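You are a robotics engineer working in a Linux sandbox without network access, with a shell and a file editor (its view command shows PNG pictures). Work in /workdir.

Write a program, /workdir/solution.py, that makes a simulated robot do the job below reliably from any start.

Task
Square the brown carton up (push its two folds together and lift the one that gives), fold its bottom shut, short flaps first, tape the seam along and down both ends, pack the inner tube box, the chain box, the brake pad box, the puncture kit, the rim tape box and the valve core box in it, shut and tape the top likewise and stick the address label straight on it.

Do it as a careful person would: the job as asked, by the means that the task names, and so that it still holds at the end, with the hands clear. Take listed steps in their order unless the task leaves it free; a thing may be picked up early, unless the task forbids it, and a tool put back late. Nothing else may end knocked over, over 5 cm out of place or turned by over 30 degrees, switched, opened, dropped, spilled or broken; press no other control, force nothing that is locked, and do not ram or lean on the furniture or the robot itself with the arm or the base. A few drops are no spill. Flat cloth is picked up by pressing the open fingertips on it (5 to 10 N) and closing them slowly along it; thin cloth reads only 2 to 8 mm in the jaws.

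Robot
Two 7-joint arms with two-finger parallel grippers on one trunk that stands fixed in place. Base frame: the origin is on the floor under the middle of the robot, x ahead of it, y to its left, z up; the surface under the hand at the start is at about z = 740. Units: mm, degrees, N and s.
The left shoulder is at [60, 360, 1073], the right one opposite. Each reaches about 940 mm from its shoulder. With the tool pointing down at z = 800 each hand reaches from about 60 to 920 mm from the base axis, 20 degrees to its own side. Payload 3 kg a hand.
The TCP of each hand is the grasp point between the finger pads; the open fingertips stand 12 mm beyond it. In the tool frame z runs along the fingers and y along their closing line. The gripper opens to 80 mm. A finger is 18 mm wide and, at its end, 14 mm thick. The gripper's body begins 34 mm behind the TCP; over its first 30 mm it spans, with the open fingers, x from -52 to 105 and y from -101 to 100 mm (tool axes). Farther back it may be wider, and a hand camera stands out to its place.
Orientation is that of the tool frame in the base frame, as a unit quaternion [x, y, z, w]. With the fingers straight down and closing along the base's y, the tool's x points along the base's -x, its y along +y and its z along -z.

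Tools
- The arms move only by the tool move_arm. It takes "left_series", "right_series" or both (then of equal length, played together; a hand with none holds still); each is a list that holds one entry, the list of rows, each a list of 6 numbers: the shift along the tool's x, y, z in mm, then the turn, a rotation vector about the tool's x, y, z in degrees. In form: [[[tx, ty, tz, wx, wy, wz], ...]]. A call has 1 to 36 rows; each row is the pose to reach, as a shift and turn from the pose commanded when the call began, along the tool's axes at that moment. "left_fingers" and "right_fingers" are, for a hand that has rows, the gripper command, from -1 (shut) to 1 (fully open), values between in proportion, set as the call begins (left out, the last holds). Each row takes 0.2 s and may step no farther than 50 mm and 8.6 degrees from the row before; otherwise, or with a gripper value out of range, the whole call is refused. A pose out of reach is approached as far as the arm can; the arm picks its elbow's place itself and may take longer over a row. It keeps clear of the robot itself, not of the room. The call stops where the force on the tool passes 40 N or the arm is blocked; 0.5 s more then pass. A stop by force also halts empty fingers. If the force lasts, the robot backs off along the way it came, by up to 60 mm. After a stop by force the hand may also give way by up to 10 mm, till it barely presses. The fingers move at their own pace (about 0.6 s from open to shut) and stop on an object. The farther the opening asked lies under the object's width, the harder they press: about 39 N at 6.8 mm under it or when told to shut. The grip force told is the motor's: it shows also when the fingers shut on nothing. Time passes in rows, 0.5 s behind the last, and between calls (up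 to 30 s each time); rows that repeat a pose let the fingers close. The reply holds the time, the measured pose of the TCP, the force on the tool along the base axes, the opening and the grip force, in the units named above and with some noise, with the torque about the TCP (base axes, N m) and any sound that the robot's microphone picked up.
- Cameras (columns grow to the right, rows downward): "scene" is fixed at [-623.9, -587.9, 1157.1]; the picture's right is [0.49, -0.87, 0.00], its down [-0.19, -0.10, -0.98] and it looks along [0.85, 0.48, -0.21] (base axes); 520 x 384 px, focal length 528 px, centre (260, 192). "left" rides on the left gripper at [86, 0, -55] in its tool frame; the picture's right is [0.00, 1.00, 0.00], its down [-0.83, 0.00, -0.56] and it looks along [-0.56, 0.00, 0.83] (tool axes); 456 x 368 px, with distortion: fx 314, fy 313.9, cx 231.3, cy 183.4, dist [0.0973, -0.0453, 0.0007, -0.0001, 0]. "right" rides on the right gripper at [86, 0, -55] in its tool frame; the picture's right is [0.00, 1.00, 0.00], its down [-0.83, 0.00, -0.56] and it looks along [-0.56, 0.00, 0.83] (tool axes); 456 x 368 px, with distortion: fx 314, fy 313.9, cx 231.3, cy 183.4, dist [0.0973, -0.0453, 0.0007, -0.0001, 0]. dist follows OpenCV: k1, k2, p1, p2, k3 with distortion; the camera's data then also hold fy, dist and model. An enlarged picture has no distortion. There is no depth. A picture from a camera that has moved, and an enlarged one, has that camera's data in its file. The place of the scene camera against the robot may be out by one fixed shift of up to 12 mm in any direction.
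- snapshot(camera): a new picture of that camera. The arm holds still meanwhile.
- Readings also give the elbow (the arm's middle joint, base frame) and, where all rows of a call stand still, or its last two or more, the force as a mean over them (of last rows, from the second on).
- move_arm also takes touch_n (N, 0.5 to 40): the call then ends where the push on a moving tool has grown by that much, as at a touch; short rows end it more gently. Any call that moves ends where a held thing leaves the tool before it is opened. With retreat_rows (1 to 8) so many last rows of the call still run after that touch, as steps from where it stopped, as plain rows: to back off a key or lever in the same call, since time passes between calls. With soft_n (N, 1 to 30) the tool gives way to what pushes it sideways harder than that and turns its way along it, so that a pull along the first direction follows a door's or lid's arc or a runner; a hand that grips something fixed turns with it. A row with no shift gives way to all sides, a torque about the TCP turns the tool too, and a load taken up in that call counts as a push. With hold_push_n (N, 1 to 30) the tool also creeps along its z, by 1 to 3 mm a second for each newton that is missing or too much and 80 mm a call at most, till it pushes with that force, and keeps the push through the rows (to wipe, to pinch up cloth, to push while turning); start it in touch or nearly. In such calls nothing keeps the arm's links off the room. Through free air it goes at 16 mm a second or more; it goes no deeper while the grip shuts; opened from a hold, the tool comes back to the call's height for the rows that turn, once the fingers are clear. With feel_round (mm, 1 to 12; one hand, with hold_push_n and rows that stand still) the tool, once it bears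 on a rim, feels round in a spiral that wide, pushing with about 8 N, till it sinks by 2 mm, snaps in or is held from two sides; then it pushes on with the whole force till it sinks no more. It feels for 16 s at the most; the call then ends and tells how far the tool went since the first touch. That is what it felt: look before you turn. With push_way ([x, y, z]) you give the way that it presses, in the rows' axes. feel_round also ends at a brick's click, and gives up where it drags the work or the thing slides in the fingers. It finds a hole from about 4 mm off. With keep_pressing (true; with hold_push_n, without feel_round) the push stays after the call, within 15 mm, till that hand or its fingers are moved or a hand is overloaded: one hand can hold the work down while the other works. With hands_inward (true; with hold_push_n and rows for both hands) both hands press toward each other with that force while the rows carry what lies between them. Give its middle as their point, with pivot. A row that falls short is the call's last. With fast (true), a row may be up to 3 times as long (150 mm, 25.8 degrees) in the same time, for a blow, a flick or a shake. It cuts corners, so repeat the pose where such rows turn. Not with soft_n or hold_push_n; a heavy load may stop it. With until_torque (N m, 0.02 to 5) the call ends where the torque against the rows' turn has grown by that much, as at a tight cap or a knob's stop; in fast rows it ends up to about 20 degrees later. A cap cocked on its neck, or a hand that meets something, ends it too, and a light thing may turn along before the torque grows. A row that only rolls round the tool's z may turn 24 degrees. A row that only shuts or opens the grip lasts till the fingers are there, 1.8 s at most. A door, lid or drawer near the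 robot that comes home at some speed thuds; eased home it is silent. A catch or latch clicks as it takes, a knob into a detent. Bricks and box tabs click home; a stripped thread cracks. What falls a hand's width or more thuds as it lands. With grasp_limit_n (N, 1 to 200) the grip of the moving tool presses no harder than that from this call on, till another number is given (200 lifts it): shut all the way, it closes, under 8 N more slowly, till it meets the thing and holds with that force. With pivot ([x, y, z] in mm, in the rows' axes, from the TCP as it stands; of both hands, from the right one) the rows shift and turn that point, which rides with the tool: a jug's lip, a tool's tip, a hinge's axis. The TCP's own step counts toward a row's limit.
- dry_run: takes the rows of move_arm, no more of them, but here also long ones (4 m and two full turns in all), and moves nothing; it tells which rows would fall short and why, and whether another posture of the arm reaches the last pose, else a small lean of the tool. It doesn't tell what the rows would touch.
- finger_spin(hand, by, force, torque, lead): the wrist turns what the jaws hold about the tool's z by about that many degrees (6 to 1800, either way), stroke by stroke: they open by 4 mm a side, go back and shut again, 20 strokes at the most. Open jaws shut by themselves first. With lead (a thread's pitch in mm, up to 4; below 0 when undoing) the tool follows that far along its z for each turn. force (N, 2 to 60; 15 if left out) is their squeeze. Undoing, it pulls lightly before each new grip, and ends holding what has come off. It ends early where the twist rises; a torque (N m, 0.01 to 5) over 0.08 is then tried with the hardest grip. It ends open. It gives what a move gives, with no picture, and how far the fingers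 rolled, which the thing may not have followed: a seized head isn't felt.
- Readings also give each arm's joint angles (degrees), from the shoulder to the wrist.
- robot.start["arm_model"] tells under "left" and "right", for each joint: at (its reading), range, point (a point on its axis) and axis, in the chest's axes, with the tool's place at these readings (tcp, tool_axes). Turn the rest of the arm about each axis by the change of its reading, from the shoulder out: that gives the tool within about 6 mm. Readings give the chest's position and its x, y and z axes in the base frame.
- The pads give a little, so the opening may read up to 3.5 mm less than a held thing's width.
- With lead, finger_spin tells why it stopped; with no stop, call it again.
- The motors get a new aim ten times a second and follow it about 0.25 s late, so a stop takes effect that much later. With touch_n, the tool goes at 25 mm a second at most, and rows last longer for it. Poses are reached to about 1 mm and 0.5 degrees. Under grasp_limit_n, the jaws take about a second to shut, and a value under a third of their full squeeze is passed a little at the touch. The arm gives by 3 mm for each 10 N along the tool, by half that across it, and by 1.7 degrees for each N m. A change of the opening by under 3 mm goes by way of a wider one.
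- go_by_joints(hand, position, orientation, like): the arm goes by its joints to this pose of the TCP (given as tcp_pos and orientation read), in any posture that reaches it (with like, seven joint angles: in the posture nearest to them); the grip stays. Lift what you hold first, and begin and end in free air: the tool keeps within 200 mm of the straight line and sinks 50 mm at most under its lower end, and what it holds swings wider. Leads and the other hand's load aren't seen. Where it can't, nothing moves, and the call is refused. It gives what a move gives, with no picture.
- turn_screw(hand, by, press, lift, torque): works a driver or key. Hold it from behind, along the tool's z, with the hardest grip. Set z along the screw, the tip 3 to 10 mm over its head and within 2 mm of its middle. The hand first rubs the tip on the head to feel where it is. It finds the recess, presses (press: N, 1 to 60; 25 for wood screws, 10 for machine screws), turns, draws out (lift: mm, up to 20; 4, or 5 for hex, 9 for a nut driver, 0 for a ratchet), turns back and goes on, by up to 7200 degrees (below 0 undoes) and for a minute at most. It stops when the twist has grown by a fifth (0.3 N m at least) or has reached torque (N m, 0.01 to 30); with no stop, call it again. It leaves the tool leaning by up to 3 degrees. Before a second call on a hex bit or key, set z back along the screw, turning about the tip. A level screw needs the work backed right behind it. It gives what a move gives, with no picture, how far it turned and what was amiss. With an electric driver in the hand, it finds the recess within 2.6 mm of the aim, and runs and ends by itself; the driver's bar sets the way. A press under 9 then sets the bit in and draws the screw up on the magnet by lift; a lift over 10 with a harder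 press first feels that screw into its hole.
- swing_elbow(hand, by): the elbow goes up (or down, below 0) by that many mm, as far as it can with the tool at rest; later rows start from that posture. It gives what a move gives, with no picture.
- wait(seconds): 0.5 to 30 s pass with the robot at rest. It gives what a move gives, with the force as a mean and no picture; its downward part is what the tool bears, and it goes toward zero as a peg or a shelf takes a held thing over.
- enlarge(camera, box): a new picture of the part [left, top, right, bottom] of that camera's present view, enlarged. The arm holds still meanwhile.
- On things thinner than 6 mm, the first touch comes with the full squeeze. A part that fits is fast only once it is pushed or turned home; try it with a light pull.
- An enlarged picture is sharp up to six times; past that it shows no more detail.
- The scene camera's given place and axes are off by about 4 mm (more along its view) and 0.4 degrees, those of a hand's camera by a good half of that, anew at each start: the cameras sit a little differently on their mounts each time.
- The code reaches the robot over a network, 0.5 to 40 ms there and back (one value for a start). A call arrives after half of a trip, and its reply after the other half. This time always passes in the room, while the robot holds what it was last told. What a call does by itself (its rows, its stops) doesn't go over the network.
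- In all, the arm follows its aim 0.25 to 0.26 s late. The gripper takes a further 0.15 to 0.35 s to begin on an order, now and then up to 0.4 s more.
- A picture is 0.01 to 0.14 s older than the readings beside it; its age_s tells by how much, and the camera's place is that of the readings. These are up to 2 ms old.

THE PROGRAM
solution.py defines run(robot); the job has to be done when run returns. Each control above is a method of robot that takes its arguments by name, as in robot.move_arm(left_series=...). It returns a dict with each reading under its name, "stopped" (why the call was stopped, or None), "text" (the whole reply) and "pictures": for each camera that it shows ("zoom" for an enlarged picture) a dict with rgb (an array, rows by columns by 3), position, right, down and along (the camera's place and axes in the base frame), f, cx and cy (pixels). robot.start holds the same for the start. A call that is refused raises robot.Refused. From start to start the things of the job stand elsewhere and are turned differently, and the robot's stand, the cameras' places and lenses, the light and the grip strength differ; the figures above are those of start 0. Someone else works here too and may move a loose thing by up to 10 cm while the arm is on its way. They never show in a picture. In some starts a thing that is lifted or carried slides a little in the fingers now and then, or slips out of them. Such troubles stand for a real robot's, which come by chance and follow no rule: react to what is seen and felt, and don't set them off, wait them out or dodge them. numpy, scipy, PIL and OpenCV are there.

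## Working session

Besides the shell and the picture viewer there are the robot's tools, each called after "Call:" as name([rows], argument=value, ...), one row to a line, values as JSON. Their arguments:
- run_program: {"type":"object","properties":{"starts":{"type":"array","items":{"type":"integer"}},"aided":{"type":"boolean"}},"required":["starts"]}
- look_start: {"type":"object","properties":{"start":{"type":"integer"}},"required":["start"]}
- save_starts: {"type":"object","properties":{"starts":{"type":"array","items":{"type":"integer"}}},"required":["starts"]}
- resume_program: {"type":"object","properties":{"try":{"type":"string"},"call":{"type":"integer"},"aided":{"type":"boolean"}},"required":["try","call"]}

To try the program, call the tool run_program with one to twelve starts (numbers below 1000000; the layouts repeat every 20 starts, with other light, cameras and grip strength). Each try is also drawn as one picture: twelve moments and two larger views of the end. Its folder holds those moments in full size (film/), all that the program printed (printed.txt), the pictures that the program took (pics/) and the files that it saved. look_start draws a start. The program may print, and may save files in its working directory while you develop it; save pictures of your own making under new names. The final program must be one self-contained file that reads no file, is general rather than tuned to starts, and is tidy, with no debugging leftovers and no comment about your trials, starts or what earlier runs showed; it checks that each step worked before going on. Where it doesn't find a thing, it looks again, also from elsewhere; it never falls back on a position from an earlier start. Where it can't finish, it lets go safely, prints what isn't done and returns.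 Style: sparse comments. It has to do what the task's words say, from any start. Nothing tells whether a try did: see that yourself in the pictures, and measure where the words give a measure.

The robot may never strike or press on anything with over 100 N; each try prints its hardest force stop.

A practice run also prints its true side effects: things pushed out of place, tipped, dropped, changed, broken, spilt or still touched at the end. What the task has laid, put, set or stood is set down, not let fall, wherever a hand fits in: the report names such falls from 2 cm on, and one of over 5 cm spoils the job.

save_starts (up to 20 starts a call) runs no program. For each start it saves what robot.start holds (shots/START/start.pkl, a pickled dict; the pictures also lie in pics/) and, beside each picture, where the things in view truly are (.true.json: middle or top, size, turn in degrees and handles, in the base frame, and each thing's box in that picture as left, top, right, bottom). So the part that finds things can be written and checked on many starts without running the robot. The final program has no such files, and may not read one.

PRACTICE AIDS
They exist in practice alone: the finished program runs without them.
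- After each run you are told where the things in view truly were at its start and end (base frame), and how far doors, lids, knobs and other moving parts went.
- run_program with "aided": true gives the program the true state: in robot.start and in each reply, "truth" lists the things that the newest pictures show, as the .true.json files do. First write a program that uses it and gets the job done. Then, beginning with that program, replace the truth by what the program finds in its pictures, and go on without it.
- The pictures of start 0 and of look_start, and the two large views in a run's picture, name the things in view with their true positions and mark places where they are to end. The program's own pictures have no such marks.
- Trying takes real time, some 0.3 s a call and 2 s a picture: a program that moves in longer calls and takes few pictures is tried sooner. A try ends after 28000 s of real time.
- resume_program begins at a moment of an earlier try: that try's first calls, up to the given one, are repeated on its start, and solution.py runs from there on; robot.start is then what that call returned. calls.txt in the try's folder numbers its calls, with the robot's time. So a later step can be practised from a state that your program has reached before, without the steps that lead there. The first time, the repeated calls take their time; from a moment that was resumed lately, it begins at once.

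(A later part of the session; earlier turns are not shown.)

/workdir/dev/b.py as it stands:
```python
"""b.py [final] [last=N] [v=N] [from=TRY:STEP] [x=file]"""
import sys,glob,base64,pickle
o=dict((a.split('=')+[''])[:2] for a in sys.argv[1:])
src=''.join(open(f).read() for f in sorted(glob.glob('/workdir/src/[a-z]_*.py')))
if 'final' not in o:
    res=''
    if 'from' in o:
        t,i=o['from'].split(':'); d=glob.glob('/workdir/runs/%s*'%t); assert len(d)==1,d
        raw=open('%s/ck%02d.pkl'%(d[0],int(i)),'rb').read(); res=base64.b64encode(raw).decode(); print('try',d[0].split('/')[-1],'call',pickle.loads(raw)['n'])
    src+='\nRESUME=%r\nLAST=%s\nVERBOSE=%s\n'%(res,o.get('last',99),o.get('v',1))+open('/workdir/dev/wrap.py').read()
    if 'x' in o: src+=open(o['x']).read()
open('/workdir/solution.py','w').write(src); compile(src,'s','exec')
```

Call:
resume_program(try="083_start118", call=255, aided=true)

```text
start 118: the program ran to its end; ended at 495 s after 63 calls; force stops 0; side effects: none; picture: runs/089_start118/film.png
truly, at the start (base frame, mm): brown carton middle [606.0, 203.0, 742.0], turned -79.0 degrees; inner tube box middle [784.0, 269.0, 761.0], turned -107.0 degrees; brown carton inside top [562.0, 194.0, 818.0], turned -79.0 degrees; chain box middle [499.0, 507.0, 754.0], turned -104.0 degrees; brake pad box middle [577.0, 378.0, 755.0], turned 142.0 degrees; puncture kit middle [727.0, 404.0, 751.0], turned -47.0 degrees; rim tape box middle [829.0, 399.0, 752.0], turned -122.0 degrees; valve core box middle [726.0, 484.0, 752.0], turned -177.0 degrees; address label middle [505.0, -300.0, 815.0], turned -91.0 degrees; brown carton back bottom flap middle [547.0, 39.0, 751.0], turned to 0.0 degrees (shut 90.0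, open 0.0); brown carton right bottom flap middle [558.0, 5.0, 744.0], turned to -0.0 degrees (shut 90.0, open 0.0); brown carton back wall middle [634.0, 56.0, 751.0], turned to 178.0 degrees (shut 90.0, open 0.0); brown carton front bottom flap middle [519.0, 186.0, 742.0], turned to 0.0 degrees (shut 90.0, open 0.0); brown carton left bottom flap middle [516.0, 221.0, 748.0], turned to 0.0 degrees (shut 90.0, open 0.0); brown carton back top flap middle [722.0, 72.0, 751.0], turned to 0.0 degrees (shut 90.0, open 0.0); red tape gun middle [632.0, -141.0, 769.0], turned 1.0 degrees
truly, at the end (base frame, mm): brown carton middle [516.0, 143.0, 866.0], turned -156.0 degrees; inner tube box middle [784.0, 269.0, 761.0], turned -107.0 degrees; brown carton inside top [547.0, 73.0, 911.0], turned -156.0 degrees; chain box middle [499.0, 507.0, 754.0], turned -104.0 degrees; brake pad box middle [577.0, 378.0, 755.0], turned 142.0 degrees; puncture kit middle [727.0, 404.0, 751.0], turned -47.0 degrees; rim tape box middle [829.0, 399.0, 752.0], turned -122.0 degrees; valve core box middle [726.0, 484.0, 752.0], turned -177.0 degrees; address label middle [505.0, -300.0, 815.0], turned -91.0 degrees; brown carton front bottom flap middle [531.0, 108.0, 917.0], turned to 90.3 degrees (shut 90.0, open 0.0); brown carton back bottom flap middle [557.0, 35.0, 917.0], turned to 90.2 degrees (shut 90.0, open 0.0); brown carton left bottom flap middle [611.0, 103.0, 913.0], turned to 90.0 degrees (shut 90.0, open 0.0); brown carton right bottom flap middle [477.0, 40.0, 913.0], turned to 90.0 degrees (shut 90.0, open 0.0); brown carton back wall middle [572.0, 0.0, 866.0], turned to 92.5 degrees (shut 90.0, open 0.0); brown carton left wall middle [646.0, 117.0, 866.0], turned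 to 87.5 degrees (shut 90.0, open 0.0); brown carton right wall middle [442.0, 26.0, 866.0], turned to 87.5 degrees (shut 90.0, open 0.0)
truly, parts that move: brown carton back bottom flap turns from 90 (shut) to 0 (open) degrees: 0 at the start, 0 to 90.2 on the way, 90.2 at the end; brown carton right bottom flap turns from 90 (shut) to 0 (open) degrees: -0 at the start, -0 to 90 on the way, 90 at the end; brown carton back wall turns from 90 (shut) to 0 (open) degrees: 178 at the start, 92.5 to 178 on the way, 92.5 at the end; brown carton front bottom flap turns from 90 (shut) to 0 (open) degrees: 0 at the start, 0 to 90.3 on the way, 90.3 at the end; brown carton left bottom flap turns from 90 (shut) to 0 (open) degrees: 0 at the start, 0 to 90 on the way, 90 at the end; brown carton back top flap turns from 90 (shut) to 0 (open) degrees: 0 at the start, 0 to 0.6 on the way, 0.6 at the end; brown carton right wall turns from 90 (shut) to 0 (open) degrees: 87.5 at the start, 87.5 to 87.5 on the way, 87.5 at the end; brown carton left wall turns from 90 (shut) to 0 (open) degrees: 87.5 at the start, 87.5 to 87.5 on the way, 87.5 at the end
```

```bash
cd /workdir; grep -v 'choose\|^  *\[' runs/089_start118/log.txt | sed 's/  */ /g' | cut -c1-130 | tail -n +18 | head -50
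```

```text
 284 move 431s r [ 658 -225 1031] F[ 0.3 -0.3 0.3] g79 
 285 move 432s r [ 659 -225 883] F[0.5 0.1 1. ] g79 
 286 move 435s r [ 659 -225 838] F[-0.3 -0.5 0.1] g79 
 287 move 437s r [ 659 -225 838] F[-0.4 -0.7 2.5] g50 
 288 move 439s r [ 661 -212 1033] F[ 0.4 0.8 -4.5] g50 
 289 move 441s r [ 660 -212 870] F[-0.3 0.3 -2.9] g50 
 290 move 445s r [ 659 -147 840] F[ 0. 0.8 -3.9] g50 [46, 44, -22, 94, -18, 63, 38] 
 291 move 446s r [ 659 -147 840] F[0. 0.6 1.2] g80 
 292 move 449s r [ 658 -112 889] F[ 0. -0.4 -0.3] g80 [48, 42, -22, 89, -18, 70, 37] 
 293 move 453s l [ 542 226 1145] F[ 0.6 -0.1 0.3] g80 [19, -11, -4, 120, 1, 70, -75] r [ 544 -103 1145] F[-0.4 0.8 -0.1] g80 [39, 
 295 find_carton [542.2 69.9 24.1 2.9 90.3 90. 83.9 84.7] err [5.9 0.7] 0.1 | C[516.0, 143.0, 866.0] y-156.0 t90 bbf=90.2 bw=92.5 
 296 move 454s l [ 542 235 1136] F[0. 0.2 0. ] g80 
 297 move 458s r [ 601 -155 1044] F[ 0.1 -0.8 0.4] g50 [37, 5, -13, 117, -16, 56, 31] 
 298 move 459s r [ 600 -156 881] F[ 0.5 -0.6 -0.1] g50 
 299 find_gun [ 769. -193. 8. 0. 0.] err [-3.3 3. ] 0.0 0.1s
 300 move 462s r [ 599 -183 1047] F[ 0. -0.7 0.4] g50 
 301 move 463s r [ 600 -183 881] F[-0.2 0.2 0.2] g50 
 302 find_gun [ 769.4 -193.3 8.2 0. 0. ] err [-3. 2.4] 0.2 0.1s
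 303 move 464s r [ 588 -186 816] F[-0.2 0.3 -0.5] g50 
 304 move 466s r [ 589 -186 771] F[-0.6 0.4 1.2] g50 
 305 move 468s r [ 589 -186 771] F[-0.9 -0.5 0. ] g30 
 306 move 469s r [ 602 -184 771] F[-0.5 0.3 0.3] g30 
 307 move 471s r [ 602 -182 775] F[0.8 3.3 6.3] g24 T[-42 6 8] 
 309 move 476s r [ 601 -184 1071] F[-0.7 -0.6 -4.7] g22 T[ 5 15 6] [15, 39, 1, 61, 6, 126, 9] 
 310 move 481s r [ 599 -156 1071] F[ 0.1 0.2 -3.5] g22 T[ 9 21 -6] [24, 3, 0, 116, -16, 59, 30] 
 311 move 485s r [ 599 -155 821] F[ 0. 0.5 -4.1] g22 T[ 8 22 -5] [25, 27, -3, 122, -26, 29, 43] 
 312 move 485s r [ 601 -155 820] F[-0.8 0.2 -5.2] g22 T[ 8 18 -5] 
 313 move 488s l [ 542 234 1136] F[ 0.7 0.3 -0.6] g80 [18, -11, -4, 122, 1, 69, -76] r [ 602 -156 779] F[ 0.7 0.1 -4. ] g22 T[ 4 2
 314 move 490s r [ 601 -155 779] F[0.1 0.1 0. ] g55 
 315 move 492s r [ 602 -154 890] F[1.2 0.5 0.3] g55 
 316 move 495s l [ 542 235 1144] F[-0.7 0.3 -0.1] g80 [18, -12, -4, 121, 1, 70, -76] r [ 542 -96 1144] F[-0.5 1.1 -0.5] g80 [23, -
 318 find_carton [542.5 69.9 24. 2.8 90.3 90. 83.6 84.9] err [5.6 0.8] 0.0 | C[516.0, 143.0, 866.0] y-156.0 t90 bbf=90.2 bw=92.5 f
```

```bash
cd /workdir; rm -rf tmp/src_090; cp -r src tmp/src_090; python3 dev/b.py; timeout 100 python3 dev/h.py 3 7 2>&1 | tail -5; python3 dev/b.py
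```

```text
L3 flat[480 198   3] edge 346 drag[-52 -24  -6]:7(1s) 1[472,71,-3]:1 2[450,132,80]:1 4[494,110,24]:2 7[494,110,78]:0 7[472,66,102]:9 17[494,176,18]:4 rows 2435 12s
    1 lq6 2 square; 1 lroom 3 square; 6 hh 3 tape/lay_ta; 8 llim4 6 splay/travel; 19 hh 3 tape/lay_ta GO 
L7 flat[522  50   0] edge 344 drag[0 0 0]:1(0s) 1[497,-50,0]:1 2[514,-22,96]:0 4[492,88,24]:3 7[492,66,90]:0 7[470,-88,90]:8 17[558,66,18]:11 rows 2429 12s
    6 hh 3 tape/lay_ta; 19 hh 3 tape/lay_ta GO 
```

Call:
run_program(starts=[300,303,306,307,308,309,310,311,321,322,333,338])

```text
start 300: the program ran to its end; ended at 766 s after 440 calls; force stops 0; side effects: none; picture: runs/090_start300/film.png
truly, at the start (base frame, mm): brown carton middle [389.0, 147.0, 742.0], turned -82.0 degrees; inner tube box middle [421.0, 313.0, 761.0], turned 8.0 degrees; brown carton inside top [345.0, 141.0, 818.0], turned -82.0 degrees; chain box middle [358.0, 434.0, 754.0], turned 53.0 degrees; brake pad box middle [566.0, 285.0, 755.0], turned 120.0 degrees; puncture kit middle [524.0, 440.0, 751.0], turned -152.0 degrees; rim tape box middle [671.0, 271.0, 752.0], turned 128.0 degrees; valve core box middle [679.0, 371.0, 752.0], turned 153.0 degrees; address label middle [441.0, -360.0, 815.0], turned -85.0 degrees; brown carton back top flap middle [499.0, 12.0, 751.0], turned to 0.0 degrees (shut 90.0, open 0.0); sprocket spacer middle [603.0, 555.0, 755.0], turned -90.0 degrees; brown carton left top flap middle [468.0, 195.0, 748.0], turned to 0.0 degrees (shut 90.0, open 0.0); red tape gun middle [495.0, -196.0, 769.0], turned -3.0 degrees; leaflet middle [885.0, 174.0, 873.0], turned -104.0 degrees; brown carton left wall middle [384.0, 182.0, 748.0], turned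 to 2.0 degrees (shut 90.0, open 0.0); brown carton back wall middle [411.0, -1.0, 751.0], turned to 178.0 degrees (shut 90.0, open 0.0)
truly, at the end (base frame, mm): brown carton middle [513.0, 102.0, 792.0], turned -164.0 degrees; address label middle [506.0, 142.0, 845.0], turned -74.0 degrees; brown carton back top flap middle [475.0, 211.0, 843.0], turned to 90.2 degrees (shut 90.0, open 0.0); brown carton front top flap middle [502.0, 139.0, 843.0], turned to 90.2 degrees (shut 90.0, open 0.0); brown carton left top flap middle [560.0, 195.0, 839.0], turned to 89.9 degrees (shut 90.0, open 0.0); brown carton right top flap middle [418.0, 155.0, 839.0], turned to 89.9 degrees (shut 90.0, open 0.0); brown carton back wall middle [464.0, 248.0, 792.0], turned to 91.9 degrees (shut 90.0, open 0.0); brown carton left wall middle [596.0, 207.0, 792.0], turned to 88.1 degrees (shut 90.0, open 0.0); brown carton right wall middle [381.0, 143.0, 792.0], turned to 88.1 degrees (shut 90.0, open 0.0); red tape gun middle [491.0, -202.0, 769.0], turned -5.0 degrees; sprocket spacer middle [603.0, 555.0, 755.0], turned -90.0 degrees
truly, parts that move: brown carton back top flap turns from 90 (shut) to 0 (open) degrees: 0 at the start, -117.8 to 90.3 on the way, 90.2 at the end; brown carton left top flap turns from 90 (shut) to 0 (open) degrees: 0 at the start, -124.6 to 133.7 on the way, 89.9 at the end; brown carton left wall turns from 90 (shut) to 0 (open) degrees: 2 at the start, 2 to 134.5 on the way, 88.1 at the end; brown carton back wall turns from 90 (shut) to 0 (open) degrees: 178 at the start, 45.5 to 178 on the way, 91.9 at the end; brown carton left bottom flap turns from 90 (shut) to 0 (open) degrees: 0 at the start, 0 to 166.5 on the way, 89.7 at the end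; brown carton front top flap turns from 90 (shut) to 0 (open) degrees: 0 at the start, -116.2 to 90.3 on the way, 90.2 at the end; brown carton front bottom flap turns from 90 (shut) to 0 (open) degrees: 0 at the start, 0 to 90.3 on the way, 90 at the end; brown carton right top flap turns from 90 (shut) to 0 (open) degrees: -0 at the start, -124 to 132.1 on the way, 89.9 at the end

start 303: the program ran to its end; ended at 789 s after 456 calls; force stops 0; side effects: none; picture: runs/090_start303/film.png
truly, at the start (base frame, mm): brown carton middle [477.0, 198.0, 742.0], turned -87.0 degrees; inner tube box middle [482.0, 362.0, 761.0], turned 3.0 degrees; brown carton inside top [432.0, 196.0, 818.0], turned -87.0 degrees; chain box middle [464.0, 495.0, 754.0], turned 89.0 degrees; brake pad box middle [741.0, 302.0, 755.0], turned -36.0 degrees; puncture kit middle [718.0, 463.0, 751.0], turned 20.0 degrees; rim tape box middle [586.0, 461.0, 752.0], turned 33.0 degrees; valve core box middle [612.0, 376.0, 752.0], turned 157.0 degrees; address label middle [470.0, -314.0, 815.0], turned -80.0 degrees; brown carton back top flap middle [573.0, 52.0, 751.0], turned to 0.0 degrees (shut 90.0, open 0.0); red tape gun middle [585.0, -135.0, 769.0], turned -10.0 degrees; brown carton back wall middle [484.0, 48.0, 751.0], turned to 178.0 degrees (shut 90.0, open 0.0); sprocket spacer middle [653.0, 605.0, 755.0], turned -90.0 degrees; brown carton front top flap middle [565.0, 202.0, 742.0], turned to 0.0 degrees (shut 90.0, open 0.0); brown carton right bottom flap middle [401.0, 9.0, 744.0], turned to -0.0 degrees (shut 90.0, open 0.0); brown carton back bottom flap middle [395.0, 44.0, 751.0], turned to 0.0 degrees (shut 90.0, open 0.0)
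truly, at the end (base frame, mm): brown carton middle [519.0, 101.0, 792.0], turned -162.0 degrees; address label middle [509.0, 146.0, 846.0], turned -70.0 degrees; brown carton back top flap middle [482.0, 211.0, 843.0], turned to 90.1 degrees (shut 90.0, open 0.0); brown carton front top flap middle [507.0, 137.0, 843.0], turned to 90.3 degrees (shut 90.0, open 0.0); brown carton left top flap middle [565.0, 197.0, 839.0], turned to 89.9 degrees (shut 90.0, open 0.0); brown carton right top flap middle [425.0, 151.0, 839.0], turned to 89.9 degrees (shut 90.0, open 0.0); brown carton back wall middle [470.0, 247.0, 792.0], turned to 90.1 degrees (shut 90.0, open 0.0); brown carton left wall middle [601.0, 209.0, 792.0], turned to 89.9 degrees (shut 90.0, open 0.0); brown carton right wall middle [388.0, 139.0, 792.0], turned to 89.9 degrees (shut 90.0, open 0.0); brown carton front bottom flap middle [507.0, 137.0, 742.0], turned to 90.0 degrees (shut 90.0, open 0.0); red tape gun middle [590.0, -131.0, 769.0], turned -11.0 degrees
truly, parts that move: brown carton back top flap turns from 90 (shut) to 0 (open) degrees: 0 at the start, -116.6 to 90.3 on the way, 90.1 at the end; brown carton back wall turns from 90 (shut) to 0 (open) degrees: 178 at the start, 46.1 to 178 on the way, 90.1 at the end; brown carton front top flap turns from 90 (shut) to 0 (open) degrees: 0 at the start, -120.2 to 90.3 on the way, 90.3 at the end; brown carton right bottom flap turns from 90 (shut) to 0 (open) degrees: -0 at the start, -0 to 165.5 on the way, 89.7 at the end; brown carton back bottom flap turns from 90 (shut) to 0 (open) degrees: 0 at the start, 0 to 90.3 on the way, 90 at the end; brown carton left bottom flap turns from 90 (shut) to 0 (open) degrees: 0 at the start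, 0 to 163 on the way, 89.7 at the end; brown carton left wall turns from 90 (shut) to 0 (open) degrees: 2 at the start, 2 to 133.9 on the way, 89.9 at the end; brown carton front bottom flap turns from 90 (shut) to 0 (open) degrees: 0 at the start, 0 to 90.3 on the way, 90 at the end

start 306: the program ran to its end; ended at 761 s after 432 calls; force stops 0; side effects: none; picture: runs/090_start306/film.png
truly, at the start (base frame, mm): brown carton middle [523.0, 50.0, 742.0], turned -90.0 degrees; inner tube box middle [485.0, 224.0, 761.0], turned -27.0 degrees; brown carton inside top [478.0, 50.0, 818.0], turned -90.0 degrees; chain box middle [431.0, 352.0, 754.0], turned 154.0 degrees; brake pad box middle [736.0, 32.0, 755.0], turned -70.0 degrees; puncture kit middle [566.0, 339.0, 751.0], turned -139.0 degrees; rim tape box middle [756.0, 309.0, 752.0], turned 124.0 degrees; valve core box middle [705.0, 174.0, 752.0], turned -65.0 degrees; address label middle [523.0, -460.0, 815.0], turned -90.0 degrees; sprocket spacer middle [653.0, 455.0, 755.0], turned -90.0 degrees; sprocket spacer middle [728.0, 455.0, 755.0], turned -90.0 degrees; twelve-tooth sprocket middle [663.0, 540.0, 756.0], turned -90.0 degrees; brown carton back top flap middle [612.0, -100.0, 751.0], turned to 0.0 degrees (shut 90.0, open 0.0); brown carton back wall middle [523.0, -100.0, 751.0], turned to 178.0 degrees (shut 90.0, open 0.0); spacer rest middle [728.0, 498.0, 747.0], turned -90.0 degrees; red tape gun middle [552.0, -304.0, 769.0], turned 0.0 degrees
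truly, at the end (base frame, mm): brown carton middle [540.0, 20.0, 792.0], turned -162.0 degrees; address label middle [530.0, 63.0, 845.0], turned -72.0 degrees; brown carton back top flap middle [504.0, 129.0, 843.0], turned to 90.1 degrees (shut 90.0, open 0.0); brown carton front top flap middle [528.0, 56.0, 843.0], turned to 90.2 degrees (shut 90.0, open 0.0); brown carton left top flap middle [586.0, 115.0, 839.0], turned to 89.9 degrees (shut 90.0, open 0.0); brown carton right top flap middle [446.0, 70.0, 839.0], turned to 89.9 degrees (shut 90.0, open 0.0); brown carton back wall middle [492.0, 166.0, 792.0], turned to 90.3 degrees (shut 90.0, open 0.0); brown carton left wall middle [623.0, 127.0, 792.0], turned to 89.7 degrees (shut 90.0, open 0.0); brown carton right wall middle [409.0, 59.0, 792.0], turned to 89.7 degrees (shut 90.0, open 0.0); red tape gun middle [558.0, -312.0, 769.0], turned 0.0 degrees; sprocket spacer middle [653.0, 455.0, 755.0], turned -90.0 degrees
truly, parts that move: brown carton back top flap turns from 90 (shut) to 0 (open) degrees: 0 at the start, -117.5 to 90.3 on the way, 90.1 at the end; brown carton back wall turns from 90 (shut) to 0 (open) degrees: 178 at the start, 45.4 to 178 on the way, 90.3 at the end; brown carton back bottom flap turns from 90 (shut) to 0 (open) degrees: 0 at the start, 0 to 90.1 on the way, 90 at the end; brown carton right bottom flap turns from 90 (shut) to 0 (open) degrees: -0 at the start, -0 to 162.2 on the way, 89.7 at the end; brown carton right wall turns from 90 (shut) to 0 (open) degrees: 2 at the start, 2 to 90.1 on the way, 89.7 at the end; brown carton right top flap turns from 90 (shut) to 0 (open) degrees: -0 at the start, -123.6 to 132.4 on the way, 89.9 at the end; brown carton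 left wall turns from 90 (shut) to 0 (open) degrees: 2 at the start, 2 to 134.6 on the way, 89.7 at the end; brown carton left top flap turns from 90 (shut) to 0 (open) degrees: 0 at the start, -123.9 to 131.5 on the way, 89.9 at the end

start 307: the program ran to its end; ended at 951 s after 550 calls; force stops 0; side effects: none; picture: runs/090_start307/film.png
truly, at the start (base frame, mm): brown carton middle [523.0, 50.0, 742.0], turned -90.0 degrees; inner tube box middle [421.0, 241.0, 761.0], turned -175.0 degrees; brown carton inside top [478.0, 50.0, 818.0], turned -90.0 degrees; chain box middle [464.0, 352.0, 754.0], turned -82.0 degrees; brake pad box middle [733.0, 84.0, 755.0], turned -125.0 degrees; puncture kit middle [541.0, 359.0, 751.0], turned 92.0 degrees; rim tape box middle [610.0, 285.0, 752.0], turned 105.0 degrees; valve core box middle [765.0, 272.0, 752.0], turned 12.0 degrees; address label middle [523.0, -460.0, 815.0], turned -90.0 degrees; brown carton back bottom flap middle [434.0, -100.0, 751.0], turned to 0.0 degrees (shut 90.0, open 0.0); brown carton right bottom flap middle [438.0, -135.0, 744.0], turned to -0.0 degrees (shut 90.0, open 0.0); brown carton front bottom flap middle [434.0, 50.0, 742.0], turned to 0.0 degrees (shut 90.0, open 0.0); brown carton back wall middle [523.0, -100.0, 751.0], turned to 178.0 degrees (shut 90.0, open 0.0); brown carton left bottom flap middle [438.0, 85.0, 748.0], turned to 0.0 degrees (shut 90.0, open 0.0); brown carton right wall middle [523.0, -135.0, 744.0], turned to 2.0 degrees (shut 90.0, open 0.0); sprocket spacer middle [653.0, 455.0, 755.0], turned -90.0 degrees
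truly, at the end (base frame, mm): brown carton middle [521.0, 83.0, 792.0], turned -162.0 degrees; address label middle [510.0, 122.0, 845.0], turned -73.0 degrees; brown carton back top flap middle [485.0, 192.0, 843.0], turned to 90.2 degrees (shut 90.0, open 0.0); brown carton front top flap middle [509.0, 119.0, 843.0], turned to 90.2 degrees (shut 90.0, open 0.0); brown carton left top flap middle [567.0, 178.0, 839.0], turned to 89.9 degrees (shut 90.0, open 0.0); brown carton right top flap middle [427.0, 134.0, 839.0], turned to 89.9 degrees (shut 90.0, open 0.0); brown carton back wall middle [473.0, 229.0, 792.0], turned to 90.5 degrees (shut 90.0, open 0.0); brown carton left wall middle [603.0, 190.0, 792.0], turned to 89.5 degrees (shut 90.0, open 0.0); brown carton right wall middle [390.0, 122.0, 792.0], turned to 89.5 degrees (shut 90.0, open 0.0); sprocket spacer middle [653.0, 455.0, 755.0], turned -90.0 degrees; sprocket spacer middle [728.0, 455.0, 755.0], turned -90.0 degrees; twelve-tooth sprocket middle [663.0, 540.0, 756.0], turned -90.0 degrees
truly, parts that move: brown carton back bottom flap turns from 90 (shut) to 0 (open) degrees: 0 at the start, 0 to 90.3 on the way, 90 at the end; brown carton right bottom flap turns from 90 (shut) to 0 (open) degrees: -0 at the start, -0 to 160.2 on the way, 89.7 at the end; brown carton front bottom flap turns from 90 (shut) to 0 (open) degrees: 0 at the start, 0 to 90.3 on the way, 90 at the end; brown carton back wall turns from 90 (shut) to 0 (open) degrees: 178 at the start, 45.4 to 178 on the way, 90.5 at the end; brown carton left bottom flap turns from 90 (shut) to 0 (open) degrees: 0 at the start, 0 to 161.8 on the way, 89.7 at the end; brown carton right wall turns from 90 (shut) to 0 (open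) degrees: 2 at the start, 2 to 134.6 on the way, 89.5 at the end; brown carton right top flap turns from 90 (shut) to 0 (open) degrees: -0 at the start, -114.2 to 128.3 on the way, 89.9 at the end; brown carton back top flap turns from 90 (shut) to 0 (open) degrees: 0 at the start, -118.8 to 90.3 on the way, 90.2 at the end
pack the puncture kit: stopped in row 8 (left hand): the held thing left the tool; the commanded pose is now the measured one
pack the brake pad box: stopped in row 11 (left hand): the held thing left the tool; the commanded pose is now the measured one
tape the top: the tape gun has turned in the fingers

start 308: the program ran to its end; ended at 758 s after 430 calls; force stops 0; side effects: none; picture: runs/090_start308/film.png
truly, at the start (base frame, mm): brown carton middle [573.0, 200.0, 742.0], turned -90.0 degrees; inner tube box middle [611.0, 465.0, 761.0], turned 97.0 degrees; brown carton inside top [528.0, 200.0, 818.0], turned -90.0 degrees; chain box middle [498.0, 470.0, 754.0], turned 3.0 degrees; brake pad box middle [804.0, 486.0, 755.0], turned -163.0 degrees; puncture kit middle [757.0, 402.0, 751.0], turned -172.0 degrees; rim tape box middle [759.0, 306.0, 752.0], turned 70.0 degrees; valve core box middle [705.0, 512.0, 752.0], turned 98.0 degrees; address label middle [573.0, -310.0, 815.0], turned -90.0 degrees; brown carton back wall middle [573.0, 50.0, 751.0], turned to 178.0 degrees (shut 90.0, open 0.0); brown carton back top flap middle [662.0, 50.0, 751.0], turned to 0.0 degrees (shut 90.0, open 0.0); red tape gun middle [602.0, -154.0, 769.0], turned 0.0 degrees; brown carton back bottom flap middle [484.0, 50.0, 751.0], turned to 0.0 degrees (shut 90.0, open 0.0); brown carton left bottom flap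 middle [488.0, 235.0, 748.0], turned to 0.0 degrees (shut 90.0, open 0.0); brown carton front bottom flap middle [484.0, 200.0, 742.0], turned to 0.0 degrees (shut 90.0, open 0.0); brown carton front top flap middle [662.0, 200.0, 742.0], turned to 0.0 degrees (shut 90.0, open 0.0)
truly, at the end (base frame, mm): brown carton middle [541.0, 61.0, 792.0], turned -164.0 degrees; address label middle [534.0, 106.0, 845.0], turned -73.0 degrees; brown carton front top flap middle [530.0, 97.0, 843.0], turned to 90.2 degrees (shut 90.0, open 0.0); brown carton back top flap middle [505.0, 171.0, 843.0], turned to 90.1 degrees (shut 90.0, open 0.0); brown carton right top flap middle [447.0, 114.0, 839.0], turned to 89.9 degrees (shut 90.0, open 0.0); brown carton left top flap middle [589.0, 154.0, 839.0], turned to 89.9 degrees (shut 90.0, open 0.0); brown carton back wall middle [495.0, 207.0, 792.0], turned to 91.1 degrees (shut 90.0, open 0.0); brown carton right wall middle [410.0, 102.0, 792.0], turned to 88.9 degrees (shut 90.0, open 0.0); brown carton left wall middle [625.0, 166.0, 792.0], turned to 88.9 degrees (shut 90.0, open 0.0); red tape gun middle [604.0, -155.0, 769.0], turned -4.0 degrees; label feeder middle [599.0, -310.0, 777.0], turned -90.0 degrees
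truly, parts that move: brown carton back wall turns from 90 (shut) to 0 (open) degrees: 178 at the start, 45.3 to 178 on the way, 91.1 at the end; brown carton back top flap turns from 90 (shut) to 0 (open) degrees: 0 at the start, -116.8 to 90.3 on the way, 90.1 at the end; brown carton back bottom flap turns from 90 (shut) to 0 (open) degrees: 0 at the start, 0 to 90.3 on the way, 90 at the end; brown carton left bottom flap turns from 90 (shut) to 0 (open) degrees: 0 at the start, 0 to 163.8 on the way, 89.7 at the end; brown carton front bottom flap turns from 90 (shut) to 0 (open) degrees: 0 at the start, 0 to 90.3 on the way, 90 at the end; brown carton front top flap turns from 90 (shut) to 0 (open) degrees: 0 at the start, -117.6 to 90.5 on the way, 90.2 at the end; brown carton left wall turns from 90 (shut) to 0 (open) degrees: 2 at the start, 2 to 134.7 on the way, 88.9 at the end; brown carton left top flap turns from 90 (shut) to 0 (open) degrees: 0 at the start, -122.8 to 127.4 on the way, 89.9 at the end

start 309: the program ran to its end; ended at 759 s after 440 calls; force stops 0; side effects: none; picture: runs/090_start309/film.png
truly, at the start (base frame, mm): brown carton middle [548.0, 39.0, 742.0], turned -89.0 degrees; inner tube box middle [458.0, 243.0, 761.0], turned 160.0 degrees; brown carton inside top [503.0, 38.0, 818.0], turned -89.0 degrees; chain box middle [603.0, 344.0, 754.0], turned 57.0 degrees; brake pad box middle [655.0, 219.0, 755.0], turned -19.0 degrees; puncture kit middle [722.0, 103.0, 751.0], turned 87.0 degrees; rim tape box middle [502.0, 363.0, 752.0], turned 92.0 degrees; valve core box middle [706.0, 355.0, 752.0], turned 22.0 degrees; address label middle [607.0, -446.0, 815.0], turned -95.0 degrees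; red tape gun middle [606.0, -285.0, 769.0], turned 6.0 degrees; brown carton back top flap middle [640.0, -109.0, 751.0], turned to 0.0 degrees (shut 90.0, open 0.0); sprocket spacer middle [653.0, 455.0, 755.0], turned -90.0 degrees; brown carton back wall middle [551.0, -111.0, 751.0], turned to 178.0 degrees (shut 90.0, open 0.0); sprocket spacer middle [728.0, 455.0, 755.0], turned -90.0 degrees; label feeder middle [633.0, -448.0, 777.0], turned -95.0 degrees; leaflet middle [875.0, 20.0, 873.0], turned -90.0 degrees
truly, at the end (base frame, mm): brown carton middle [581.0, -4.0, 792.0], turned -163.0 degrees; address label middle [577.0, 38.0, 845.0], turned -73.0 degrees; brown carton back top flap middle [547.0, 106.0, 843.0], turned to 90.2 degrees (shut 90.0, open 0.0); brown carton front top flap middle [570.0, 33.0, 843.0], turned to 90.2 degrees (shut 90.0, open 0.0); brown carton left top flap middle [629.0, 91.0, 839.0], turned to 89.9 degrees (shut 90.0, open 0.0); brown carton right top flap middle [488.0, 49.0, 839.0], turned to 89.9 degrees (shut 90.0, open 0.0); brown carton back wall middle [536.0, 143.0, 792.0], turned to 90.7 degrees (shut 90.0, open 0.0); brown carton left wall middle [666.0, 102.0, 792.0], turned to 89.3 degrees (shut 90.0, open 0.0); brown carton right wall middle [451.0, 38.0, 792.0], turned to 89.3 degrees (shut 90.0, open 0.0); red tape gun middle [604.0, -302.0, 769.0], turned 4.0 degrees; sprocket spacer middle [653.0, 455.0, 755.0], turned -90.0 degrees; leaflet middle [875.0, 20.0, 873.0], turned -90.0 degrees; sprocket spacer middle [728.0, 455.0, 755.0], turned -90.0 degrees
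truly, parts that move: brown carton back top flap turns from 90 (shut) to 0 (open) degrees: 0 at the start, -117.2 to 90.3 on the way, 90.2 at the end; brown carton back wall turns from 90 (shut) to 0 (open) degrees: 178 at the start, 45.1 to 178 on the way, 90.7 at the end; brown carton back bottom flap turns from 90 (shut) to 0 (open) degrees: 0 at the start, 0 to 90.3 on the way, 90 at the end; brown carton right bottom flap turns from 90 (shut) to 0 (open) degrees: -0 at the start, -0 to 164 on the way, 89.7 at the end; brown carton right wall turns from 90 (shut) to 0 (open) degrees: 2 at the start, 2 to 90 on the way, 89.3 at the end; brown carton left wall turns from 90 (shut) to 0 (open) degrees: 2 at the start, 2 to 134.9 on the way, 89.3 at the end; brown carton left bottom flap turns from 90 (shut) to 0 (open) degrees: 0 at the start, 0 to 161.7 on the way, 89.7 at the end; brown carton left top flap turns from 90 (shut) to 0 (open) degrees: 0 at the start, -122.3 to 129.1 on the way, 89.9 at the end

start 310: the program ran to its end; ended at 779 s after 444 calls; force stops 0; side effects: none; picture: runs/090_start310/film.png
truly, at the start (base frame, mm): brown carton middle [517.0, 92.0, 742.0], turned -87.0 degrees; inner tube box middle [454.0, 287.0, 761.0], turned 22.0 degrees; brown carton inside top [473.0, 89.0, 818.0], turned -87.0 degrees; chain box middle [464.0, 405.0, 754.0], turned 116.0 degrees; brake pad box middle [618.0, 280.0, 755.0], turned -121.0 degrees; puncture kit middle [743.0, 306.0, 751.0], turned 57.0 degrees; rim tape box middle [691.0, 190.0, 752.0], turned -67.0 degrees; valve core box middle [562.0, 428.0, 752.0], turned 51.0 degrees; address label middle [471.0, -412.0, 815.0], turned -84.0 degrees; brown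 carton back bottom flap middle [437.0, -63.0, 751.0], turned to 0.0 degrees (shut 90.0, open 0.0); brown carton back wall middle [526.0, -58.0, 751.0], turned to 178.0 degrees (shut 90.0, open 0.0); brown carton right wall middle [528.0, -93.0, 744.0], turned to 2.0 degrees (shut 90.0, open 0.0); brown carton back top flap middle [614.0, -53.0, 751.0], turned to 0.0 degrees (shut 90.0, open 0.0); brown carton front bottom flap middle [429.0, 87.0, 742.0], turned to 0.0 degrees (shut 90.0, open 0.0); red tape gun middle [570.0, -232.0, 769.0], turned -10.0 degrees; brown carton left bottom flap middle [431.0, 122.0, 748.0], turned to 0.0 degrees (shut 90.0, open 0.0)
truly, at the end (base frame, mm): brown carton middle [538.0, 59.0, 792.0], turned -164.0 degrees; address label middle [531.0, 99.0, 845.0], turned -73.0 degrees; brown carton back top flap middle [502.0, 169.0, 843.0], turned to 90.1 degrees (shut 90.0, open 0.0); brown carton front top flap middle [527.0, 96.0, 843.0], turned to 90.2 degrees (shut 90.0, open 0.0); brown carton left top flap middle [585.0, 152.0, 839.0], turned to 89.8 degrees (shut 90.0, open 0.0); brown carton right top flap middle [444.0, 112.0, 839.0], turned to 89.8 degrees (shut 90.0, open 0.0); brown carton back wall middle [491.0, 205.0, 792.0], turned to 91.6 degrees (shut 90.0, open 0.0); brown carton left wall middle [622.0, 164.0, 792.0], turned to 88.4 degrees (shut 90.0, open 0.0); brown carton right wall middle [407.0, 101.0, 792.0], turned to 88.4 degrees (shut 90.0, open 0.0); red tape gun middle [565.0, -235.0, 769.0], turned -12.0 degrees; sprocket spacer middle [653.0, 505.0, 755.0], turned -90.0 degrees
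truly, parts that move: brown carton back bottom flap turns from 90 (shut) to 0 (open) degrees: 0 at the start, 0 to 90.3 on the way, 90 at the end; brown carton back wall turns from 90 (shut) to 0 (open) degrees: 178 at the start, 45 to 178 on the way, 91.6 at the end; brown carton right wall turns from 90 (shut) to 0 (open) degrees: 2 at the start, 2 to 135 on the way, 88.4 at the end; brown carton back top flap turns from 90 (shut) to 0 (open) degrees: 0 at the start, -122.8 to 90.3 on the way, 90.1 at the end; brown carton front bottom flap turns from 90 (shut) to 0 (open) degrees: 0 at the start, 0 to 90.3 on the way, 90 at the end; brown carton left bottom flap turns from 90 (shut) to 0 (open) degrees: 0 at the start, 0 to 166.6 on the way, 89.7 at the end; brown carton right bottom flap turns from 90 (shut) to 0 (open) degrees: -0 at the start, -0 to 160 on the way, 89.7 at the end; brown carton left wall turns from 90 (shut) to 0 (open) degrees: 2 at the start, 2 to 135 on the way, 88.4 at the end

start 311: the program ran to its end; ended at 752 s after 434 calls; force stops 0; side effects: none; picture: runs/090_start311/film.png
truly, at the start (base frame, mm): brown carton middle [532.0, 92.0, 742.0], turned -84.0 degrees; inner tube box middle [473.0, 282.0, 761.0], turned -176.0 degrees; brown carton inside top [488.0, 88.0, 818.0], turned -84.0 degrees; chain box middle [505.0, 400.0, 754.0], turned -157.0 degrees; brake pad box middle [812.0, 355.0, 755.0], turned 7.0 degrees; puncture kit middle [708.0, 306.0, 751.0], turned 72.0 degrees; rim tape box middle [617.0, 313.0, 752.0], turned 52.0 degrees; valve core box middle [719.0, 132.0, 752.0], turned 26.0 degrees; address label middle [559.0, -399.0, 815.0], turned -88.0 degrees; brown carton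 back bottom flap middle [458.0, -66.0, 751.0], turned to 0.0 degrees (shut 90.0, open 0.0); brown carton back wall middle [547.0, -57.0, 751.0], turned to 178.0 degrees (shut 90.0, open 0.0); brown carton right bottom flap middle [466.0, -101.0, 744.0], turned to -0.0 degrees (shut 90.0, open 0.0); brown carton right wall middle [550.0, -93.0, 744.0], turned to 2.0 degrees (shut 90.0, open 0.0); brown carton front bottom flap middle [444.0, 83.0, 742.0], turned to 0.0 degrees (shut 90.0, open 0.0); brown carton back top flap middle [635.0, -49.0, 751.0], turned to 0.0 degrees (shut 90.0, open 0.0); brown carton left bottom flap middle [444.0, 119.0, 748.0], turned to 0.0 degrees (shut 90.0, open 0.0)
truly, at the end (base frame, mm): brown carton middle [567.0, 17.0, 792.0], turned -164.0 degrees; address label middle [555.0, 58.0, 845.0], turned -72.0 degrees; brown carton back top flap middle [530.0, 127.0, 843.0], turned to 90.2 degrees (shut 90.0, open 0.0); brown carton front top flap middle [556.0, 54.0, 843.0], turned to 90.2 degrees (shut 90.0, open 0.0); brown carton right top flap middle [472.0, 70.0, 839.0], turned to 89.9 degrees (shut 90.0, open 0.0); brown carton left top flap middle [614.0, 110.0, 839.0], turned to 89.9 degrees (shut 90.0, open 0.0); brown carton back wall middle [520.0, 163.0, 792.0], turned to 91.8 degrees (shut 90.0, open 0.0); brown carton right wall middle [436.0, 59.0, 792.0], turned to 88.2 degrees (shut 90.0, open 0.0); brown carton left wall middle [651.0, 122.0, 792.0], turned to 88.2 degrees (shut 90.0, open 0.0); red tape gun middle [642.0, -272.0, 769.0], turned 2.0 degrees
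truly, parts that move: brown carton back bottom flap turns from 90 (shut) to 0 (open) degrees: 0 at the start, 0 to 90 on the way, 90 at the end; brown carton back wall turns from 90 (shut) to 0 (open) degrees: 178 at the start, 45 to 178 on the way, 91.8 at the end; brown carton right bottom flap turns from 90 (shut) to 0 (open) degrees: -0 at the start, -0 to 165.3 on the way, 89.7 at the end; brown carton right wall turns from 90 (shut) to 0 (open) degrees: 2 at the start, 2 to 135 on the way, 88.2 at the end; brown carton front bottom flap turns from 90 (shut) to 0 (open) degrees: 0 at the start, 0 to 90.1 on the way, 90 at the end; brown carton back top flap turns from 90 (shut) to 0 (open) degrees: 0 at the start, -117.8 to 90.3 on the way, 90.2 at the end; brown carton left bottom flap turns from 90 (shut) to 0 (open) degrees: 0 at the start, 0 to 164.5 on the way, 89.7 at the end; brown carton left wall turns from 90 (shut) to 0 (open) degrees: 2 at the start, 2 to 135 on the way, 88.2 at the end

start 321: the program ran to its end; ended at 789 s after 444 calls; force stops 0; side effects: none; picture: runs/090_start321/film.png
truly, at the start (base frame, mm): brown carton middle [501.0, -10.0, 742.0], turned -74.0 degrees; inner tube box middle [402.0, 184.0, 761.0], turned 5.0 degrees; brown carton inside top [458.0, -22.0, 818.0], turned -74.0 degrees; chain box middle [365.0, 295.0, 754.0], turned 157.0 degrees; brake pad box middle [528.0, 175.0, 755.0], turned -5.0 degrees; puncture kit middle [511.0, 277.0, 751.0], turned -67.0 degrees; rim tape box middle [669.0, 108.0, 752.0], turned -6.0 degrees; valve core box middle [762.0, 182.0, 752.0], turned -117.0 degrees; address label middle [470.0, -504.0, 815.0], turned -99.0 degrees; sprocket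 spacer middle [603.0, 405.0, 755.0], turned -90.0 degrees; brown carton back top flap middle [627.0, -130.0, 751.0], turned to 0.0 degrees (shut 90.0, open 0.0); red tape gun middle [546.0, -327.0, 769.0], turned 2.0 degrees; brown carton left top flap middle [573.0, 47.0, 748.0], turned to 0.0 degrees (shut 90.0, open 0.0); brown carton back wall middle [542.0, -154.0, 751.0], turned to 178.0 degrees (shut 90.0, open 0.0); sprocket spacer middle [678.0, 405.0, 755.0], turned -90.0 degrees; brown carton left wall middle [491.0, 24.0, 748.0], turned to 2.0 degrees (shut 90.0, open 0.0)
truly, at the end (base frame, mm): brown carton middle [492.0, -29.0, 792.0], turned -165.0 degrees; address label middle [480.0, 12.0, 845.0], turned -75.0 degrees; brown carton back top flap middle [456.0, 81.0, 843.0], turned to 90.2 degrees (shut 90.0, open 0.0); brown carton front top flap middle [482.0, 8.0, 843.0], turned to 90.2 degrees (shut 90.0, open 0.0); brown carton left top flap middle [540.0, 62.0, 839.0], turned to 89.9 degrees (shut 90.0, open 0.0); brown carton right top flap middle [397.0, 26.0, 839.0], turned to 89.9 degrees (shut 90.0, open 0.0); brown carton back wall middle [445.0, 117.0, 792.0], turned to 92.4 degrees (shut 90.0, open 0.0); brown carton left wall middle [577.0, 74.0, 792.0], turned to 87.6 degrees (shut 90.0, open 0.0); brown carton right wall middle [361.0, 14.0, 792.0], turned to 87.6 degrees (shut 90.0, open 0.0); red tape gun middle [545.0, -334.0, 769.0], turned 1.0 degrees; sprocket spacer middle [603.0, 405.0, 755.0], turned -90.0 degrees
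truly, parts that move: brown carton back top flap turns from 90 (shut) to 0 (open) degrees: 0 at the start, -118.6 to 90.3 on the way, 90.2 at the end; brown carton left top flap turns from 90 (shut) to 0 (open) degrees: 0 at the start, -122.7 to 131.3 on the way, 89.9 at the end; brown carton back wall turns from 90 (shut) to 0 (open) degrees: 178 at the start, 46.1 to 178 on the way, 92.4 at the end; brown carton left wall turns from 90 (shut) to 0 (open) degrees: 2 at the start, 2 to 133.9 on the way, 87.6 at the end; brown carton back bottom flap turns from 90 (shut) to 0 (open) degrees: 0 at the start, 0 to 90 on the way, 90 at the end; brown carton right bottom flap turns from 90 (shut) to 0 (open) degrees: -0 at the start, -0 to 163.2 on the way, 89.7 at the end; brown carton front top flap turns from 90 (shut) to 0 (open) degrees: 0 at the start, -117.1 to 90.5 on the way, 90.2 at the end; brown carton left bottom flap turns from 90 (shut) to 0 (open) degrees: 0 at the start, 0 to 166.7 on the way, 89.7 at the end

start 322: the program ran to its end; ended at 644 s after 350 calls; force stops 0; side effects: none; picture: runs/090_start322/film.png
truly, at the start (base frame, mm): brown carton middle [423.0, 100.0, 742.0], turned -90.0 degrees; inner tube box middle [420.0, 412.0, 761.0], turned 117.0 degrees; brown carton inside top [378.0, 100.0, 818.0], turned -90.0 degrees; chain box middle [314.0, 415.0, 754.0], turned 84.0 degrees; brake pad box middle [600.0, 31.0, 755.0], turned -131.0 degrees; puncture kit middle [638.0, 167.0, 751.0], turned -103.0 degrees; rim tape box middle [671.0, 353.0, 752.0], turned 77.0 degrees; valve core box middle [512.0, 381.0, 752.0], turned -127.0 degrees; address label middle [423.0, -410.0, 815.0], turned -90.0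 degrees; brown carton back top flap middle [512.0, -50.0, 751.0], turned to 0.0 degrees (shut 90.0, open 0.0); brown carton back wall middle [423.0, -50.0, 751.0], turned to 178.0 degrees (shut 90.0, open 0.0); sprocket spacer middle [553.0, 505.0, 755.0], turned -90.0 degrees; red tape gun middle [452.0, -254.0, 769.0], turned 0.0 degrees; sprocket spacer middle [628.0, 505.0, 755.0], turned -90.0 degrees; twelve-tooth sprocket middle [563.0, 590.0, 756.0], turned -90.0 degrees; brown carton back bottom flap middle [334.0, -50.0, 751.0], turned to 0.0 degrees (shut 90.0, open 0.0)
truly, at the end (base frame, mm): brown carton middle [462.0, -3.0, 792.0], turned -91.0 degrees; inner tube box middle [420.0, 412.0, 761.0], turned 117.0 degrees; brown carton inside top [386.0, -1.0, 748.0], turned -91.0 degrees; chain box middle [314.0, 415.0, 754.0], turned 84.0 degrees; brake pad box middle [600.0, 31.0, 755.0], turned -131.0 degrees; puncture kit middle [638.0, 167.0, 751.0], turned -103.0 degrees; rim tape box middle [671.0, 353.0, 752.0], turned 77.0 degrees; valve core box middle [512.0, 381.0, 752.0], turned -127.0 degrees; address label middle [423.0, -410.0, 815.0], turned -90.0 degrees; brown carton left top flap middle [388.0, 144.0, 856.0], turned to -63.8 degrees (shut 90.0, open 0.0); brown carton right top flap middle [384.0, -149.0, 856.0], turned to -64.1 degrees (shut 90.0, open 0.0); brown carton front top flap middle [496.0, -3.0, 862.0], turned to -59.8 degrees (shut 90.0, open 0.0); brown carton back top flap middle [275.0, -1.0, 862.0], turned to -61.3 degrees (shut 90.0, open 0.0); brown carton right wall middle [383.0, -114.0, 793.0], turned to 89.2 degrees (shut 90.0, open 0.0); brown carton left wall middle [387.0, 109.0, 793.0], turned to 89.2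 degrees (shut 90.0, open 0.0); red tape gun middle [453.0, -255.0, 769.0], turned 0.0 degrees
truly, parts that move: brown carton back top flap turns from 90 (shut) to 0 (open) degrees: 0 at the start, -118.1 to 1.2 on the way, -61.3 at the end; brown carton back wall turns from 90 (shut) to 0 (open) degrees: 178 at the start, 46.1 to 178 on the way, 90.8 at the end; brown carton back bottom flap turns from 90 (shut) to 0 (open) degrees: 0 at the start, 0 to 90.1 on the way, 89.8 at the end; brown carton left wall turns from 90 (shut) to 0 (open) degrees: 2 at the start, 2 to 133.9 on the way, 89.2 at the end; brown carton left bottom flap turns from 90 (shut) to 0 (open) degrees: 0 at the start, 0 to 164.4 on the way, 89.8 at the end; brown carton left top flap turns from 90 (shut) to 0 (open) degrees: 0 at the start, -122 to 0 on the way, -63.8 at the end; brown carton right top flap turns from 90 (shut) to 0 (open) degrees: -0 at the start, -122.7 to -0 on the way, -64.1 at the end; brown carton front top flap turns from 90 (shut) to 0 (open) degrees: 0 at the start, -115.5 to 0.5 on the way, -59.8 at the end
pack the puncture kit: the puncture kit is not seen twice in one place
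pack the puncture kit: the puncture kit is not seen twice in one place
pack the puncture kit: the puncture kit is not seen twice in one place
pack the puncture kit: the puncture kit is not seen twice in one place
pack the puncture kit: the puncture kit is not seen twice in one place

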